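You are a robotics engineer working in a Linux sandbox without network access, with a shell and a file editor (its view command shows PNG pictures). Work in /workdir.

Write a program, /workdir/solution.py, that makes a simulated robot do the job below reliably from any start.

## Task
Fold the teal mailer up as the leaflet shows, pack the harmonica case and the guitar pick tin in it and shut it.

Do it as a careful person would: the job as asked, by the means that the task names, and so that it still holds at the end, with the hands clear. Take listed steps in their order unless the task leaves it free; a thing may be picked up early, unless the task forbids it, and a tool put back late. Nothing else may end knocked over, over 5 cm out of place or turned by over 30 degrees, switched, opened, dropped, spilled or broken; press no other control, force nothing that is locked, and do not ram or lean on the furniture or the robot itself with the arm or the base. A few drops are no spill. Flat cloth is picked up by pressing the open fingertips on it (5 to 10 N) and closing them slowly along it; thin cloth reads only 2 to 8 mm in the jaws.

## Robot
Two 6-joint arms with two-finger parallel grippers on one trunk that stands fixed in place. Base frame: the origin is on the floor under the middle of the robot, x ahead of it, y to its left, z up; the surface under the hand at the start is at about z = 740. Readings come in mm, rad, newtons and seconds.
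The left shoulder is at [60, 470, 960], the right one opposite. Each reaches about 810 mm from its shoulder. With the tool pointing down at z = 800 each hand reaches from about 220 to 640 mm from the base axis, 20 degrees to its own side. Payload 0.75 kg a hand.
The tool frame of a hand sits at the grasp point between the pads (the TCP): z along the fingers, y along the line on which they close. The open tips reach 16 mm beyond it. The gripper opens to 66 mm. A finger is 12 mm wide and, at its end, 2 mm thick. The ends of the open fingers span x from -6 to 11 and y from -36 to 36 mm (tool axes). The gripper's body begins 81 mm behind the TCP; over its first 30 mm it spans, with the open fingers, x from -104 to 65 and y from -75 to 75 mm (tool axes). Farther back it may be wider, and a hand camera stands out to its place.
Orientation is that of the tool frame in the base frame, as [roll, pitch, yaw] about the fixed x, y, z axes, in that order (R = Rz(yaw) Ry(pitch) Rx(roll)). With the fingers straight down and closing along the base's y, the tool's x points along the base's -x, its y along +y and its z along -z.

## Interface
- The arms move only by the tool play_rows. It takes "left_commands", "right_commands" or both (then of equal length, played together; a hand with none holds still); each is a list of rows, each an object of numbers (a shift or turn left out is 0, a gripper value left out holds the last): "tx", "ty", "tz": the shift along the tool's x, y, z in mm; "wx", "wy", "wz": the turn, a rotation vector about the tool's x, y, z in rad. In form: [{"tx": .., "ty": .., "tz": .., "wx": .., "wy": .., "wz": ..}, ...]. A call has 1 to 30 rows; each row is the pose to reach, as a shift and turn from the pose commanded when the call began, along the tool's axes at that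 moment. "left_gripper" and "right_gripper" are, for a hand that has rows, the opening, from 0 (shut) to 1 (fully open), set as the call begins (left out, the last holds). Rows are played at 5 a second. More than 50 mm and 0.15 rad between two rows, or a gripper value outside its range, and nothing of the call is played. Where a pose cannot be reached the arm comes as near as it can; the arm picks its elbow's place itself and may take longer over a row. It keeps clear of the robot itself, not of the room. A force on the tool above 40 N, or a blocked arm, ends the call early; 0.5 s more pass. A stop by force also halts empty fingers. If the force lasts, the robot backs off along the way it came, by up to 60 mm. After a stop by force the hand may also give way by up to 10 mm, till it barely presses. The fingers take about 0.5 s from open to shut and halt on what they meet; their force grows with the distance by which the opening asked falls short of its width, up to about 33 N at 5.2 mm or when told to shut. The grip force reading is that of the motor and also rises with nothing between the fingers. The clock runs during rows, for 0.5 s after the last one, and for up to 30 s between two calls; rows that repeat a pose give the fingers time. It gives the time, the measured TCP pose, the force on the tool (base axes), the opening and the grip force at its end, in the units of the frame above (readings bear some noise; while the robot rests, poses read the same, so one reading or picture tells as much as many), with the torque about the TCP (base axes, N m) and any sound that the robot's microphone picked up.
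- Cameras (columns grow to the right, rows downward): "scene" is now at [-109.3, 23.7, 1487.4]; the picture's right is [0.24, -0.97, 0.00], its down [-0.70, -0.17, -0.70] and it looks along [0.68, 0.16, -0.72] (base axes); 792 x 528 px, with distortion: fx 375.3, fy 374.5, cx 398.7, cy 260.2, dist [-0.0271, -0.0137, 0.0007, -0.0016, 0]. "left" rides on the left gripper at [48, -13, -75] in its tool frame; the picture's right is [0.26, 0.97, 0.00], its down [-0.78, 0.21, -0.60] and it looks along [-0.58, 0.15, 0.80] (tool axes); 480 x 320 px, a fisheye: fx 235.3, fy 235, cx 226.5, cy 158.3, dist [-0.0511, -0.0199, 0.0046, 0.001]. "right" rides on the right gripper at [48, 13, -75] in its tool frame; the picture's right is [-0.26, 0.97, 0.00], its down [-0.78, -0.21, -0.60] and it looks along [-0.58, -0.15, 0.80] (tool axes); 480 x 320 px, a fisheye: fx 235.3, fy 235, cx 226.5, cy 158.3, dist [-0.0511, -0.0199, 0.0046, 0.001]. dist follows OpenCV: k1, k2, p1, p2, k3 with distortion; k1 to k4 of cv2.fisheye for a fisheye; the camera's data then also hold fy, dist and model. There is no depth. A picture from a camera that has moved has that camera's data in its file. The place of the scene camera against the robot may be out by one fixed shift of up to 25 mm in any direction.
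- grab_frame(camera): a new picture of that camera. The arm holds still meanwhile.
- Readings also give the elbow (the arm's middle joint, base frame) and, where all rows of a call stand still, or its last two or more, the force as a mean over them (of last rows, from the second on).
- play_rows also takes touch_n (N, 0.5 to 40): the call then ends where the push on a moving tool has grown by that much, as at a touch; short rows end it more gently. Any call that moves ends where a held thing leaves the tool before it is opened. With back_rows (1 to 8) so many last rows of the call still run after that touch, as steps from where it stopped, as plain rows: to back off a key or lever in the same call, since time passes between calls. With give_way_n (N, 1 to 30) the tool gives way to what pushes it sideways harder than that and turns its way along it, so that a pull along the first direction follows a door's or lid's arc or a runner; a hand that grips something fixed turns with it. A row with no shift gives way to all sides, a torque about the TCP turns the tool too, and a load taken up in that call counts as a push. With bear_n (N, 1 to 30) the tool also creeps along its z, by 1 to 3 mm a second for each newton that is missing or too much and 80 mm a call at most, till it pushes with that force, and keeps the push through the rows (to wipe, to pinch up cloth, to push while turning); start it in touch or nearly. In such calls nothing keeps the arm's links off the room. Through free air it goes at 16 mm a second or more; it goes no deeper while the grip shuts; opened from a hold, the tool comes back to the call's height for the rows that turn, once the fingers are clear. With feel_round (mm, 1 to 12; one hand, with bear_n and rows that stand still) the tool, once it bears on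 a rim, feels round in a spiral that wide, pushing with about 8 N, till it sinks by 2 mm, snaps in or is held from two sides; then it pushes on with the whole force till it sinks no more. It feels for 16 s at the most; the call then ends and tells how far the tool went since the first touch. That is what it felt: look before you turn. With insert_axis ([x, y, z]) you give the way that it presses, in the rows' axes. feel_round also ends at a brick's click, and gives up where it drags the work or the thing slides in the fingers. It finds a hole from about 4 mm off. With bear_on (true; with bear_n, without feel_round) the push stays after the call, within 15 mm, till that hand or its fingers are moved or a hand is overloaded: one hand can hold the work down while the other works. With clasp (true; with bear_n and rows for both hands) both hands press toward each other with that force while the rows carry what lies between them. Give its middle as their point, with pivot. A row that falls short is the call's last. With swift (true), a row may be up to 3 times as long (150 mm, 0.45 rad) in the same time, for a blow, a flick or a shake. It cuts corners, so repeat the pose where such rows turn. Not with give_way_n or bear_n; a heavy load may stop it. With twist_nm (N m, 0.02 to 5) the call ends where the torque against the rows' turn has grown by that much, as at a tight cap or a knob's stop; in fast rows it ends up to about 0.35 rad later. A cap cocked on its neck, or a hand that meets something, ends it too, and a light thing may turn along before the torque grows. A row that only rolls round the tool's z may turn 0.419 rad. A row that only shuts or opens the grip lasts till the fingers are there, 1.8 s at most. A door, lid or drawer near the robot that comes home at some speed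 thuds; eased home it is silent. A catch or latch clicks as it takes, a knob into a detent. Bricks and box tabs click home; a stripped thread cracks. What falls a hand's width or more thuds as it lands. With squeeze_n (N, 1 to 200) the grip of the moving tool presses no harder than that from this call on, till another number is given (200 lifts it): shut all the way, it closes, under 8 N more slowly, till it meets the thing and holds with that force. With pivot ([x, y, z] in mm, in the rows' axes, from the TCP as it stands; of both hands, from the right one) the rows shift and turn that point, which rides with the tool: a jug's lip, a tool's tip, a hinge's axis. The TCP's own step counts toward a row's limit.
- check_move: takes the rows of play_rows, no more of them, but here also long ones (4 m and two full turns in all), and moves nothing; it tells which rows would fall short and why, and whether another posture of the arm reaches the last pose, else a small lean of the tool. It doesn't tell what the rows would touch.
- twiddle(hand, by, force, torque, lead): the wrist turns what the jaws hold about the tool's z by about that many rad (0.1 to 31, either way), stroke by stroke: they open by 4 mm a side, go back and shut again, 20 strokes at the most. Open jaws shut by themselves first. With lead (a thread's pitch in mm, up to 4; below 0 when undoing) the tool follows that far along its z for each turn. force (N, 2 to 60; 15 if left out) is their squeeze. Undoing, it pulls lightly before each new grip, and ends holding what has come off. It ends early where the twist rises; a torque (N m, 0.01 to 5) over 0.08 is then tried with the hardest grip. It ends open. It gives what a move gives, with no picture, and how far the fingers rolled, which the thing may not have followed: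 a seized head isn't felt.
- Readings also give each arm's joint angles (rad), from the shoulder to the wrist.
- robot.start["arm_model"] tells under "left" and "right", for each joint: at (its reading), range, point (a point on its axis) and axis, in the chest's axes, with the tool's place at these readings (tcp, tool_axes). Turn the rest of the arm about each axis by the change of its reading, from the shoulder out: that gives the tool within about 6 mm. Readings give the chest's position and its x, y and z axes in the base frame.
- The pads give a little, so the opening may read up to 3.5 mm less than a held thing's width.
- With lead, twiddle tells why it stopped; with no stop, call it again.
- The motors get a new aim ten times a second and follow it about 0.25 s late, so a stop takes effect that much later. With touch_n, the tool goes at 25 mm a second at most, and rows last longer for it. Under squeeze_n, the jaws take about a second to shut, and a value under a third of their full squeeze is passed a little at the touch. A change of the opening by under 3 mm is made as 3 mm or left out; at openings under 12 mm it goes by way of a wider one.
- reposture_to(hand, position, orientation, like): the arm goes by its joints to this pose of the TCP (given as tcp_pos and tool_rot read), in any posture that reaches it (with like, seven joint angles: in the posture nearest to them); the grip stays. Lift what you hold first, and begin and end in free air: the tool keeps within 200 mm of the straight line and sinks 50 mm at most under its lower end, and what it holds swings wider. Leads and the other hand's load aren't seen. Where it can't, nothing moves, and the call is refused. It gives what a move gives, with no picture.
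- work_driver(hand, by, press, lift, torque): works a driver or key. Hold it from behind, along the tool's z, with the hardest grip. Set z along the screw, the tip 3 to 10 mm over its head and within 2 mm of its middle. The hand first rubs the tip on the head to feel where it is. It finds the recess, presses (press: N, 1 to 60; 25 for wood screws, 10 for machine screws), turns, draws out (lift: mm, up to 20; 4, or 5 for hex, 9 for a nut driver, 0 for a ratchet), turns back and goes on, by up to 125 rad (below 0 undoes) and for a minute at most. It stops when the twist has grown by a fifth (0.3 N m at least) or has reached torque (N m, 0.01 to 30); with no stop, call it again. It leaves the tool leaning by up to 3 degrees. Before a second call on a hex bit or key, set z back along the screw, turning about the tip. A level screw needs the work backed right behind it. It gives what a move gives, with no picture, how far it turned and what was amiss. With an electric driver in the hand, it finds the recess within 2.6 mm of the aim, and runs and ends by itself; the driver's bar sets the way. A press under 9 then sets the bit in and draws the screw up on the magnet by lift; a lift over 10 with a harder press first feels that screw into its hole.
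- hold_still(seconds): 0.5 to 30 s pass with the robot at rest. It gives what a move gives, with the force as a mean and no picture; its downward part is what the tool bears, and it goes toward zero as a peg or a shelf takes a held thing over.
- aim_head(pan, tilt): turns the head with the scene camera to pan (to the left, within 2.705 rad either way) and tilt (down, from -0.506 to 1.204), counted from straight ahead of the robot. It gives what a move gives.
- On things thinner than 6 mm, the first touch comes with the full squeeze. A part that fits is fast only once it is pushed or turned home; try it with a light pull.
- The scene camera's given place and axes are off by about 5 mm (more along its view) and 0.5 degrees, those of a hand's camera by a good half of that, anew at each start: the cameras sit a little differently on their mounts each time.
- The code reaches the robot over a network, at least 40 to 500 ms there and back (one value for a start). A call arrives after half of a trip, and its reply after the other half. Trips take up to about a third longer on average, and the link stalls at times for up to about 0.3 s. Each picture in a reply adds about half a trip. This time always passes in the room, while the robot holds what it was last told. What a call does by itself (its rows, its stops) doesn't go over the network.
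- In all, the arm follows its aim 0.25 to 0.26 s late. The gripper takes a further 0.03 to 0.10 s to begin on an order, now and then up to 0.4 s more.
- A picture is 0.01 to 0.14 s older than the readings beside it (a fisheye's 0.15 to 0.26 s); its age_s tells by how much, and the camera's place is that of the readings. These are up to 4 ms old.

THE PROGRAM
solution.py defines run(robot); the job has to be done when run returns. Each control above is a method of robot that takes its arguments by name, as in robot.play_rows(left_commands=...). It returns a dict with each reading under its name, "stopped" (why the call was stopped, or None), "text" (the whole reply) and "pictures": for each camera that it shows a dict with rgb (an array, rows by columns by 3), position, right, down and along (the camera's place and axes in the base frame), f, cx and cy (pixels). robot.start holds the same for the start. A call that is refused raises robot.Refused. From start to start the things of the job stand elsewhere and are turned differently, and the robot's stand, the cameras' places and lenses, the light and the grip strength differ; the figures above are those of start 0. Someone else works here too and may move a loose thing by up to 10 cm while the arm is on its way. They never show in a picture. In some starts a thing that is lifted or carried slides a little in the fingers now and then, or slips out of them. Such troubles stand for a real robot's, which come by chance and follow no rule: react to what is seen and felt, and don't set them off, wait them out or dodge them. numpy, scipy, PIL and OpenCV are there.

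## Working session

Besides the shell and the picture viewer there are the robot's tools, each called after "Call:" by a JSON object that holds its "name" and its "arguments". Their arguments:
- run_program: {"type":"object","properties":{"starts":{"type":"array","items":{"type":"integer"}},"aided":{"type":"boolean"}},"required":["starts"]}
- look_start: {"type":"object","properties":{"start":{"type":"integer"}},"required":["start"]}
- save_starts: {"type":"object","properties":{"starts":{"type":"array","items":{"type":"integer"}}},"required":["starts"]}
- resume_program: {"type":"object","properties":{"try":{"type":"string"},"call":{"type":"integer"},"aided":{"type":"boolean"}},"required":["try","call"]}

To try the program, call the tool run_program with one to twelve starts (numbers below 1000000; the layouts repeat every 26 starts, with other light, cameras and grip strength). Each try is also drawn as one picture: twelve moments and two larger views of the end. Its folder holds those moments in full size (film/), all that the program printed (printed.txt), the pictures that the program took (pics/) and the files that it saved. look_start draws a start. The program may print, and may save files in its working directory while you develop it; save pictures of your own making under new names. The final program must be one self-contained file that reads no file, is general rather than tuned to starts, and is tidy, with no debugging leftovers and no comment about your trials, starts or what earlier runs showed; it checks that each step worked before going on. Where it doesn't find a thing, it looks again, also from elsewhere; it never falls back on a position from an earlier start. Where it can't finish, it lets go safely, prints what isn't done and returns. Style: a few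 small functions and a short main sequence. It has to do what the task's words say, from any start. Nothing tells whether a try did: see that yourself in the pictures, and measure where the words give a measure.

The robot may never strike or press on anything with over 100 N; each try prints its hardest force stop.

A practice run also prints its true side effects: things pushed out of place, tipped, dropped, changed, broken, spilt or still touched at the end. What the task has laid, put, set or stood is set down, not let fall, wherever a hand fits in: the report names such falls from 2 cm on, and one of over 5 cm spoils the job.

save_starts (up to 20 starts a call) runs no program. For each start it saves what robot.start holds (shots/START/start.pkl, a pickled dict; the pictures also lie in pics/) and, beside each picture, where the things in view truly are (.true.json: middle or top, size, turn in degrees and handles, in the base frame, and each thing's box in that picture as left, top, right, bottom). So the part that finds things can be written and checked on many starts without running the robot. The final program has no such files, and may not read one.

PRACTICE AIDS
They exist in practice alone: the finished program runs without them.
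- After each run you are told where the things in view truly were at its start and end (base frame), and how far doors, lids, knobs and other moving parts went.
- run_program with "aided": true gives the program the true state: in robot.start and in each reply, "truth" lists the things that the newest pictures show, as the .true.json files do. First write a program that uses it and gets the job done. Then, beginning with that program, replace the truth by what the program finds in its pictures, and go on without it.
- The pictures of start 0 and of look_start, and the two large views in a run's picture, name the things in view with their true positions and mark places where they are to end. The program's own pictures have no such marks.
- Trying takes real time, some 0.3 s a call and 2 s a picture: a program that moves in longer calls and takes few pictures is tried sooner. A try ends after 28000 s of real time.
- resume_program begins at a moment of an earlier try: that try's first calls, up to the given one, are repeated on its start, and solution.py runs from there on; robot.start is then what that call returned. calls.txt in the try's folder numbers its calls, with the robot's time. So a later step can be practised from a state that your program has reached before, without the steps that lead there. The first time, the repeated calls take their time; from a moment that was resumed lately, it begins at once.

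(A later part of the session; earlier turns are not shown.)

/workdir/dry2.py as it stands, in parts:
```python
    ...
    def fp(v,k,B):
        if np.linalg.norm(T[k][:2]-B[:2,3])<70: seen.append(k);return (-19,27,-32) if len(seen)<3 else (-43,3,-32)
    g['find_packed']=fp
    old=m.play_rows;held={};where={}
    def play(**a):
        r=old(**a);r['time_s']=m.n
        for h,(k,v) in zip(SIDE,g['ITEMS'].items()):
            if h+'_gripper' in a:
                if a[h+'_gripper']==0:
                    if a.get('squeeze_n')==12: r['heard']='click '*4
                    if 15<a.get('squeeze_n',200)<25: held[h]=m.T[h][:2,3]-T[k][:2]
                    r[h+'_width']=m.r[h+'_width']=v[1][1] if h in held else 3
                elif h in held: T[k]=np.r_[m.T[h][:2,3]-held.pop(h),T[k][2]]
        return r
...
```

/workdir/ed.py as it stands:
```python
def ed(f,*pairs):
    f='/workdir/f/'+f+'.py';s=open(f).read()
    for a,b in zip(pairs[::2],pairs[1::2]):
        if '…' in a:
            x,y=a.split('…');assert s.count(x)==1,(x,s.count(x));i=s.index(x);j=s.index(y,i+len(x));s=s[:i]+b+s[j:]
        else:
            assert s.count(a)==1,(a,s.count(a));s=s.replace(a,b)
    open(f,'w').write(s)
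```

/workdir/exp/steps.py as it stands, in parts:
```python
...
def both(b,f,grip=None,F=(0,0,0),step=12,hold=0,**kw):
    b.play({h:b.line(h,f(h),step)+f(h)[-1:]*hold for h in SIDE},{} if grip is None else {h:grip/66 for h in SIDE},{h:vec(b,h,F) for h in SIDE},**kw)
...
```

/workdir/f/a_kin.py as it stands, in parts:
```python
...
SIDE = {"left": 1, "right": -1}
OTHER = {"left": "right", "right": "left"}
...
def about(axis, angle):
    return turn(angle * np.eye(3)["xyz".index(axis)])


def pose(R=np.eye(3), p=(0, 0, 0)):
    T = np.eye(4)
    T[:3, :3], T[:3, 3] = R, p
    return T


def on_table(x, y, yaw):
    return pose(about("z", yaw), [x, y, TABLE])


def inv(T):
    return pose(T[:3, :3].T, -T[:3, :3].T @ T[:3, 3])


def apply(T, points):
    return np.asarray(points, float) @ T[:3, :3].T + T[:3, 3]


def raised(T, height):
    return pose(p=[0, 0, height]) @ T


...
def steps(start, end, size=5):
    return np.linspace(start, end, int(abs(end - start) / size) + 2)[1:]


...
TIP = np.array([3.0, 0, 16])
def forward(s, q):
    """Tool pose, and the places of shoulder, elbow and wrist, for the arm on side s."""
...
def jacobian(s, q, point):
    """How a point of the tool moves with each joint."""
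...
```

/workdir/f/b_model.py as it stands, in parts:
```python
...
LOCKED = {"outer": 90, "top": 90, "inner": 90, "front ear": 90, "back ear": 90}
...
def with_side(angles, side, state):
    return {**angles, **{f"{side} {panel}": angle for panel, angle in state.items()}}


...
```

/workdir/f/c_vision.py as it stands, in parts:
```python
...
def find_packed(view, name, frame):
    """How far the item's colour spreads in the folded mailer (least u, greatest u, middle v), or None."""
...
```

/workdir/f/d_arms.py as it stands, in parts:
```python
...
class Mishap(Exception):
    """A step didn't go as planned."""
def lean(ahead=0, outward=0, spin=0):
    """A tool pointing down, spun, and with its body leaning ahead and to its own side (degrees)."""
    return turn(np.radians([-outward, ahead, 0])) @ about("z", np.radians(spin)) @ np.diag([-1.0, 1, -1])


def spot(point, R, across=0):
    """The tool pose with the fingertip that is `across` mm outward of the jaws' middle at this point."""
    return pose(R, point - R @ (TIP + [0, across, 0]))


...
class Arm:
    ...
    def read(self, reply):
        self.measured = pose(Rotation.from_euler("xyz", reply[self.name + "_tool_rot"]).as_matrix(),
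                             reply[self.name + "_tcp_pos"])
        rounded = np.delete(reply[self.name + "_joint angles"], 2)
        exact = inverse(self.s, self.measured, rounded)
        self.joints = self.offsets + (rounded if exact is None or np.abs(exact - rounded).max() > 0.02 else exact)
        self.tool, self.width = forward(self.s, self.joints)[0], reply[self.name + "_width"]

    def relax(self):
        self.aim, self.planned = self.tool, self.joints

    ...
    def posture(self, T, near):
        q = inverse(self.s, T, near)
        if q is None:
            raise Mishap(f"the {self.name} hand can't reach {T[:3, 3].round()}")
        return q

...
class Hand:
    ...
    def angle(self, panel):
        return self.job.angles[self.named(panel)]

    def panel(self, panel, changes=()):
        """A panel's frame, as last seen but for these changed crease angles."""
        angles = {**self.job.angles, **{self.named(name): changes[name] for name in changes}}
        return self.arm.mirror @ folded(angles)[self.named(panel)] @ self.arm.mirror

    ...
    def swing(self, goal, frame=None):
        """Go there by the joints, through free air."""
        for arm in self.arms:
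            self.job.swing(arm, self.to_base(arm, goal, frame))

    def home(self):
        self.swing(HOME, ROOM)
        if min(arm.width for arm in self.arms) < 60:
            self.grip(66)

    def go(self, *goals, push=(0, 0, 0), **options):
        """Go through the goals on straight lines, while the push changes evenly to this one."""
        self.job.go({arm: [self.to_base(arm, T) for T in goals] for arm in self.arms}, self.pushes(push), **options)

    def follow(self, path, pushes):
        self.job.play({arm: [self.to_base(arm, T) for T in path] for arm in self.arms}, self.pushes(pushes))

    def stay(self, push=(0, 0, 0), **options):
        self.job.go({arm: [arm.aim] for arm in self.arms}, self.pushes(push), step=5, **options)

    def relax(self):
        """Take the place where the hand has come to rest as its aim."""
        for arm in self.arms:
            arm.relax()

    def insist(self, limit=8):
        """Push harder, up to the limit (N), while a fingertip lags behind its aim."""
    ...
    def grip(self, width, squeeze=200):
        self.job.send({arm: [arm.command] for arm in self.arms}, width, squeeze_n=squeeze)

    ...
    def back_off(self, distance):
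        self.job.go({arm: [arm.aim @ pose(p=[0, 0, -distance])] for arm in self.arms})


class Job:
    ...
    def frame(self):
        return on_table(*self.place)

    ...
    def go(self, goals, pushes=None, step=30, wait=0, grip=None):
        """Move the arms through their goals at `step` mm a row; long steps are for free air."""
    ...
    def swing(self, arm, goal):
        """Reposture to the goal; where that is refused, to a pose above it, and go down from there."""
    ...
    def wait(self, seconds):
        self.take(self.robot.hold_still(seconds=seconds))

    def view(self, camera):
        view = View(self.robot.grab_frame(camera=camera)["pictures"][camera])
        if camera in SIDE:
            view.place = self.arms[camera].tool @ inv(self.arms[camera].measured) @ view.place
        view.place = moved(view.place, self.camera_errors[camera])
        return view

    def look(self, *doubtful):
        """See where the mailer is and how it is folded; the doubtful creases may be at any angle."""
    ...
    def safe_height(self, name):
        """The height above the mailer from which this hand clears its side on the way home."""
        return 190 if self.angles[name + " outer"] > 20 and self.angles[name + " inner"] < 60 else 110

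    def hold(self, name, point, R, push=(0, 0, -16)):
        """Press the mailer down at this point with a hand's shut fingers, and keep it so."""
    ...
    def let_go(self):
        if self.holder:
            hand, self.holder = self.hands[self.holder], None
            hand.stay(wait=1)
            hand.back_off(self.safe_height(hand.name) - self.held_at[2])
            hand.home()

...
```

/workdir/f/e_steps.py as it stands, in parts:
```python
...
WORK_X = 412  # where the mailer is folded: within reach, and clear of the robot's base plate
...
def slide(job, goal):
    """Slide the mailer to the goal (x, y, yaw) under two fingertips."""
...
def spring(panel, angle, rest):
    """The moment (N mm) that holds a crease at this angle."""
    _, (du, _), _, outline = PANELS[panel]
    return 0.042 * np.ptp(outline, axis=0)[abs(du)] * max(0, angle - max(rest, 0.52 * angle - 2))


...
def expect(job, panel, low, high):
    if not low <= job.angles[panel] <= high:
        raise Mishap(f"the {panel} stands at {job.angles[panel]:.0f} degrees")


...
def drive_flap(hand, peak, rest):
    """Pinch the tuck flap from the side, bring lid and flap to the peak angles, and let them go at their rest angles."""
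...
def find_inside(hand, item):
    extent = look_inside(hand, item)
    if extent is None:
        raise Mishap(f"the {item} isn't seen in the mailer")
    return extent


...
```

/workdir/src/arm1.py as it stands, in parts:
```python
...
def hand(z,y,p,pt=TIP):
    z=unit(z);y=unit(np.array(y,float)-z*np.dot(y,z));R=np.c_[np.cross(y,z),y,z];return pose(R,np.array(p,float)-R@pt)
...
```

```bash
cd /workdir && python3 - <<'E'
from ed import ed
ed('a_kin','''def unit(v):''','''def backed(T, distance):
    return T @ pose(p=[0, 0, -distance])


def unit(v):''')
ed('d_arms','''    def reset(self):
        self.relax()
        self.command, self.push = self.measured, np.zeros(3)
''','''    def halt(self):
        """After a stop, the robot holds the arm where it is, against its sag."""
        self.command = forward(self.s, self.joints - self.offsets - self.sag_and_friction(self.joints)[0])[0]

    def reset(self):
        self.relax()
        self.halt()
        self.push = np.zeros(3)
''','''    def command_for(self, T, push):
…        turning =''','''    def sag_and_friction(self, q):
        """How far the arm's weight and the friction keep each joint from its command."""
        _, shoulder, elbow, wrist = forward(self.s, q)
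        out = about("z", -self.s * q[0])[:, 0]
        load = -jacobian(self.s, q, [-20, 0, -100])[2]
        load[1:3] += np.array([0.3 * (elbow - shoulder) + 0.8 * (wrist - shoulder), 0.8 * (wrist - elbow)]) @ out
        return (load * [0, 19.5, 12, 40, 40, 0] * 1e-6 + self.trim[0],
                np.array([3.2, 3.5 + 0.012 * load[1], 6.5, 4.4, 4.2, 4.4]) * 1e-3 - self.trim[1])

    def command_for(self, T, push):
        """The next command on the way through T, ahead of it by the joints' sag, friction and the push (N)."""
        q = self.posture(T, self.planned)
        sag, friction = self.sag_and_friction(q)
''','lead = self.way * (friction - self.trim[1]) - sag - self.trim[0] + push','lead = self.way * friction - sag + push',
'''                arm.command = arm.measured
''','''                arm.halt()
''','arm.aim @ pose(p=[0, 0, -distance])','backed(arm.aim, distance)',
'hand.swing(raised(T, self.safe_height(name) - point[2]))','hand.swing(backed(T, self.safe_height(name) - point[2]))')
ed('e_steps','''def slide(job, goal):
…    job.go({arm: [over(arm, job.place, -1)]''','''def slide(job, goal, spots, stance=(12, -25), press=5):
    """Press on the mailer with both hands, each at the handiest of these spots, and slide it to the goal (x, y, yaw)."""
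    def over(arm, place, height=0):
        x, y, z = apply(on_table(*place), contacts[arm])
        R = lean(np.interp(x, [300, 400], [8, -14]), *stance)
        return arm.mirror @ spot([x, arm.s * y, z + height], R) @ arm.mirror

    job.let_go()
    contacts = {arm: min(([u, arm.s * v, z] for u, v, z in spots), key=lambda p: abs(apply(job.frame, p)[0] - 360) + 0.6 * abs(p[0]))
                for arm in job.arms.values()}
    job.both.grip(0)
    for arm in contacts:
        job.swing(arm, over(arm, job.place, 60))
    job.go({arm: [over(arm, job.place, 9)] for arm in contacts})
''','''    contacts = {arm: apply(inv(job.frame) @ arm.tool, TIP) for arm in contacts}
''','''    contacts = {arm: apply(inv(job.frame) @ arm.tool, TIP) for arm in contacts}
    job.both.stay([0, 0, -press], wait=press // 2)
''','''        slide(job, np.array([x, 0.0, 0.0]))
''','''        flat_ears = [(u, 108, 3) for u, wall in ((-85, "front"), (85, "back")) if job.angles[wall] < 10]
        slide(job, np.array([x, 0.0, 0.0]), [(0, 125, 3), *flat_ears])
''','T @ pose(p=[0, 0, -70])','backed(T, 70)','T @ pose(p=[0, 0, -50])','backed(T, 50)',
'''    hand.grip(36)
''','''    hand.grip(36, squeeze=15)
''',
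'''    for _ in range(3):
        hands.go(at(93, 20''','''    for _ in range(2):
        hands.go(at(93, 20''',
'''        hands.grip(0, squeeze=12)
…        hands.stay(wait=2)''','''        hands.grip(0, squeeze=16)
        hands.go(at(88, 8, 3, 10), push=[0, 0, -10], step=2, wait=14)
''','''    for name in SIDE:
        job.angles = with_side(job.angles, name, LOCKED)
''','''    thickness = max(arm.width for arm in hands.arms)
    for name in SIDE:
        job.angles = with_side(job.angles, name, LOCKED)
''','''        expect(job, name + " inner", 80, 100)
''','''        expect(job, name + " inner", 80, 100)
    if thickness > 11.5:
        raise Mishap("an inner wall is short of its slots")


def seat_sides(job):
    """Press on the side walls' tops, so that the tabs sit fast, and draw the mailer a little nearer."""
    slide(job, np.array([WORK_X - 14, 0.0, 0.0]), [(0, 77, 68)], stance=(56, 0), press=16)
''',
'''    job = hand.job
    hand.swing(spot([-10, 35, 105], lean(-5, -8, -90)))
…def find_inside''','''    hand.swing(spot([-10, 35, 105], lean(-5, -8, -90)))
    hand.grip(66)
    return find_packed(hand.job.view(hand.name), item, hand.job.frame)


''','(11, 12, -22)','(12.5, 15, -22)',
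'''    front, rear, v = find_inside(hand, item)
    end = rear + 6
…def press_lid''','''    _, rear, v = find_inside(hand, item)
    end = rear + 5.5
    for _ in range(3):
        if rear > 3:
            end -= rear
            behind = spot([min(38, rear + 14), hand.arm.s * v, 12], lean(-18, 0, -90))
            ahead = spot([max(end, -3), hand.arm.s * v, 12], lean(-5, 0, -90))
            hand.grip(0)
            hand.go(raised(behind, 80), raised(behind, 25))
            hand.go(behind, ahead, step=5)
            hand.go(pose(p=[6, 0, 12]) @ ahead, pose(p=[-12, 0, 90]) @ ahead, step=19)
            _, rear, v = find_inside(hand, item)
    hand.home()
    hand.job.look()
    if rear > 6:
        raise Mishap(f"the {item} doesn't slide forward")


def raise_lid(hand):
    job, flap = hand.job, hand.angle("flap")
    job.hold(OTHER[hand.name], [-35, 80, 68], lean(-5, 58))
    drive_flap(hand, (26, flap + 12), (4, flap))
    job.let_go()
    expect(job, "lid", -15, 30)


def tuck_wings(job):
    """With one finger of each hand pressing a wing in and the other behind the lid, lower the lid until the wings are inside."""
    def at(lid, wing, width):
        point = apply(hands.panel("wing", {"lid": lid, "wing": wing}), [193, 108, 0])
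        return spot(point, hands.panel("lid", {"lid": lid})[:3, :3] @ lean(0, 115), -width / 2)

    def push(lid, wing):
        return (hands.panel("wing", {"lid": lid, "wing": wing})[:3, 2] * spring("left wing", wing, rest) / 31
                + hands.panel("lid", {"lid": lid})[:3, 2] * (1 + spring("lid", lid, start) / 148) * (lid > start))

    hands = job.both
    job.look()
    start, rest = job.angles["lid"], min(job.angles["left wing"], job.angles["right wing"], 68)
    hands.grip(52)
    hands.swing(backed(at(start, rest - 15, 52), 45))
    hands.go(at(start, rest - 15, 52), step=20)
    wings, lids = steps(rest - 15, 103, 7), steps(start, 56, 4)
    hands.follow([at(start, wing, 52) for wing in wings], [push(start, wing) for wing in wings])
    hands.go(at(start, 103, 36), push=push(start, 103), step=4, grip=36)
    hands.follow([at(lid, 103, 36) for lid in lids], [push(lid, 103) for lid in lids])
    job.angles.update({"lid": 50, "left wing": 88, "right wing": 88})
    job.wait(3)
    hands.go(backed(at(53, 88, 36), 8), step=5)
    hands.back_off(70)
    hands.home()
    job.look("lid", "left wing", "right wing")
    expect(job, "lid", 36, 62)
    for name in SIDE:
        expect(job, name + " wing", 78, 105)


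def tuck_flap(hand):
    """Push the flap in behind the front wall with one finger, then lower the lid with the other."""
    def at(lid, flap, width):
        point = apply(hand.panel("flap", {"lid": lid, "flap": flap}), [260, -50, 0])
        return spot(point, about("y", np.radians(-lid)) @ lean(0, 25, -90), -width / 2)

    def push(lid, flap):
        return (hand.panel("flap", {"lid": lid, "flap": flap})[:3, 2] * spring("flap", flap, rest) / 37
                + hand.panel("lid", {"lid": lid})[:3, 2] * 3.5 * (lid > start))

    job = hand.job
    job.hold(OTHER[hand.name], [-20, 83, 68], lean(-5, 58), push=[-3, 0, -17])
    start, rest = job.angles["lid"], job.angles["flap"]
    hand.grip(54)
    hand.swing(raised(backed(at(start, rest - 15, 54), 20), 25))
    hand.go(at(start, rest - 15, 54), step=20)
    flaps, lids = steps(rest - 15, 116, 7), steps(start, 65, 3)
    hand.follow([at(start, flap, 54) for flap in flaps], [push(start, flap) for flap in flaps])
    hand.insist(14)
    hand.go(at(start, 116, 36), push=hand.arm.push @ job.frame[:3, :3], step=5, grip=36)
    hand.follow([at(lid, 114, 36) for lid in lids], [push(lid, 116) for lid in lids])
    job.angles.update(lid=64, flap=105)
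    hand.go(at(65, 98, 40), step=5)
    hand.back_off(60)
    hand.home()
    job.let_go()
    job.look("lid", "flap")
    expect(job, "flap", 92, 115)


''')
ed('g_main','''            ("fold the tuck flap"''','''            ("seat the side walls", seat_sides, job),
            ("fold the tuck flap"''','''            ("tuck the wings in"''','''            ("raise the lid", raise_lid, left),
            ("tuck the wings in"''','tuck_flap, job','tuck_flap, left')
E
sed -i "s/a.get('squeeze_n')==12/a.get('squeeze_n')==16/;s/if 15<a.get('squeeze_n',200)<25/if 18<a.get('squeeze_n',200)<25/;s/(-43,3,-32)/(-43,0,-32)/" dry2.py
python3 - <<'E'
s=open('/workdir/dry2.py').read()
s=s.replace("    old=m.play_rows;","    oldp=m.panels;m.panels=lambda *a:oldp(*a) if os.environ.get('PANELS') and G['step'].startswith(tuple(os.environ.get('ONLY','').split(','))) else 0\n    old=m.play_rows;")
open('/workdir/dry2.py','w').write(s)
E
./build "MISHAPS=2"; time PANELS=1 ALL=1 ONLY="seat,raise the l,push,tuck,press" python3 dry2.py 2
```

```text
The mailer is packed and shut.
== start 2 453 calls 5349 rows
   l table: get_under:10(5)
   l f+/l inner: get_under:10(0) raise_side:14(-1)
   l f+/l outer: slide:14(-1) slide:17(-1) slide:20(-1) slide:24(-1)
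   l f+/l top: slide:14(-1) slide:17(-1) slide:20(-1) slide:24(-1)
   r f+/r outer: slide:14(-1) slide:17(-1) slide:20(-1) slide:24(-1)
   r f+/r top: slide:14(-1) slide:17(-1) slide:20(-1) slide:24(-1)
   l f+/flap: drive_flap:10(-1) drive_flap:13(0) tuck_flap:20(-1) tuck_flap:22(-1) press_lid:5(-1) press_lid:6(-1)
   l f-/flap: drive_flap:10(-1) drive_flap:13(-1) drive_flap:17(-1) tuck_flap:17(-1) tuck_flap:19(-1) tuck_flap:20(-1) tuck_flap:22(-1) press_lid:5(-1) press_lid:6(-1) press_lid:9(-1)
   l f-/l wing: tuck_wings:17(-1) tuck_wings:18(-1) tuck_wings:19(-1) tuck_wings:22(-1)
   r f-/r wing: tuck_wings:17(-1) tuck_wings:18(-1) tuck_wings:19(-1) tuck_wings:22(-1)
   l f+/lid: tuck_wings:19(-1) tuck_wings:22(-1) tuck_flap:20(-1) press_lid:5(-1) press_lid:6(-1) press_lid:9(-1)
   r f+/lid: tuck_wings:19(-1) tuck_wings:22(-1)
   l f+/l wing: tuck_wings:19(-1) tuck_wings:22(-1)
   r f+/r wing: tuck_wings:19(-1) tuck_wings:22(-1)
   l cam/flap: tuck_flap:20(3)
   l plate: tuck_flap:23(-5) tuck_flap:24(-4)
   l f-/lid: press_lid:5(-1) press_lid:6(0) press_lid:9(-1)
real	0m33.481s
user	0m33.302s
sys	0m0.167s
```

```bash
cd /workdir && ls && wc -l f/*.py
```

```text
__pycache__
an1.py
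an10.py
an2.py
an3.py
an4.py
an5.py
an6.py
an7.py
an8.py
an9.py
build
d1.py
design.py
dr
dry.py
dry2.py
ed.py
exp
f
flat.py
geo.py
hist
last
mk
pics
rect.py
rep
replay.py
res
runs
shots
solution.py
src
start0
t1.py
t2.py
t3.py
t4.py
t5.py
t6.py
t7.py
t8.py
t9.py
tr
track.pkl
v
vt.py
  131 f/a_kin.py
  108 f/b_model.py
  215 f/c_vision.py
  309 f/d_arms.py
  622 f/e_steps.py
   44 f/g_main.py
   70 f/z_dev.py
 1499 total
```

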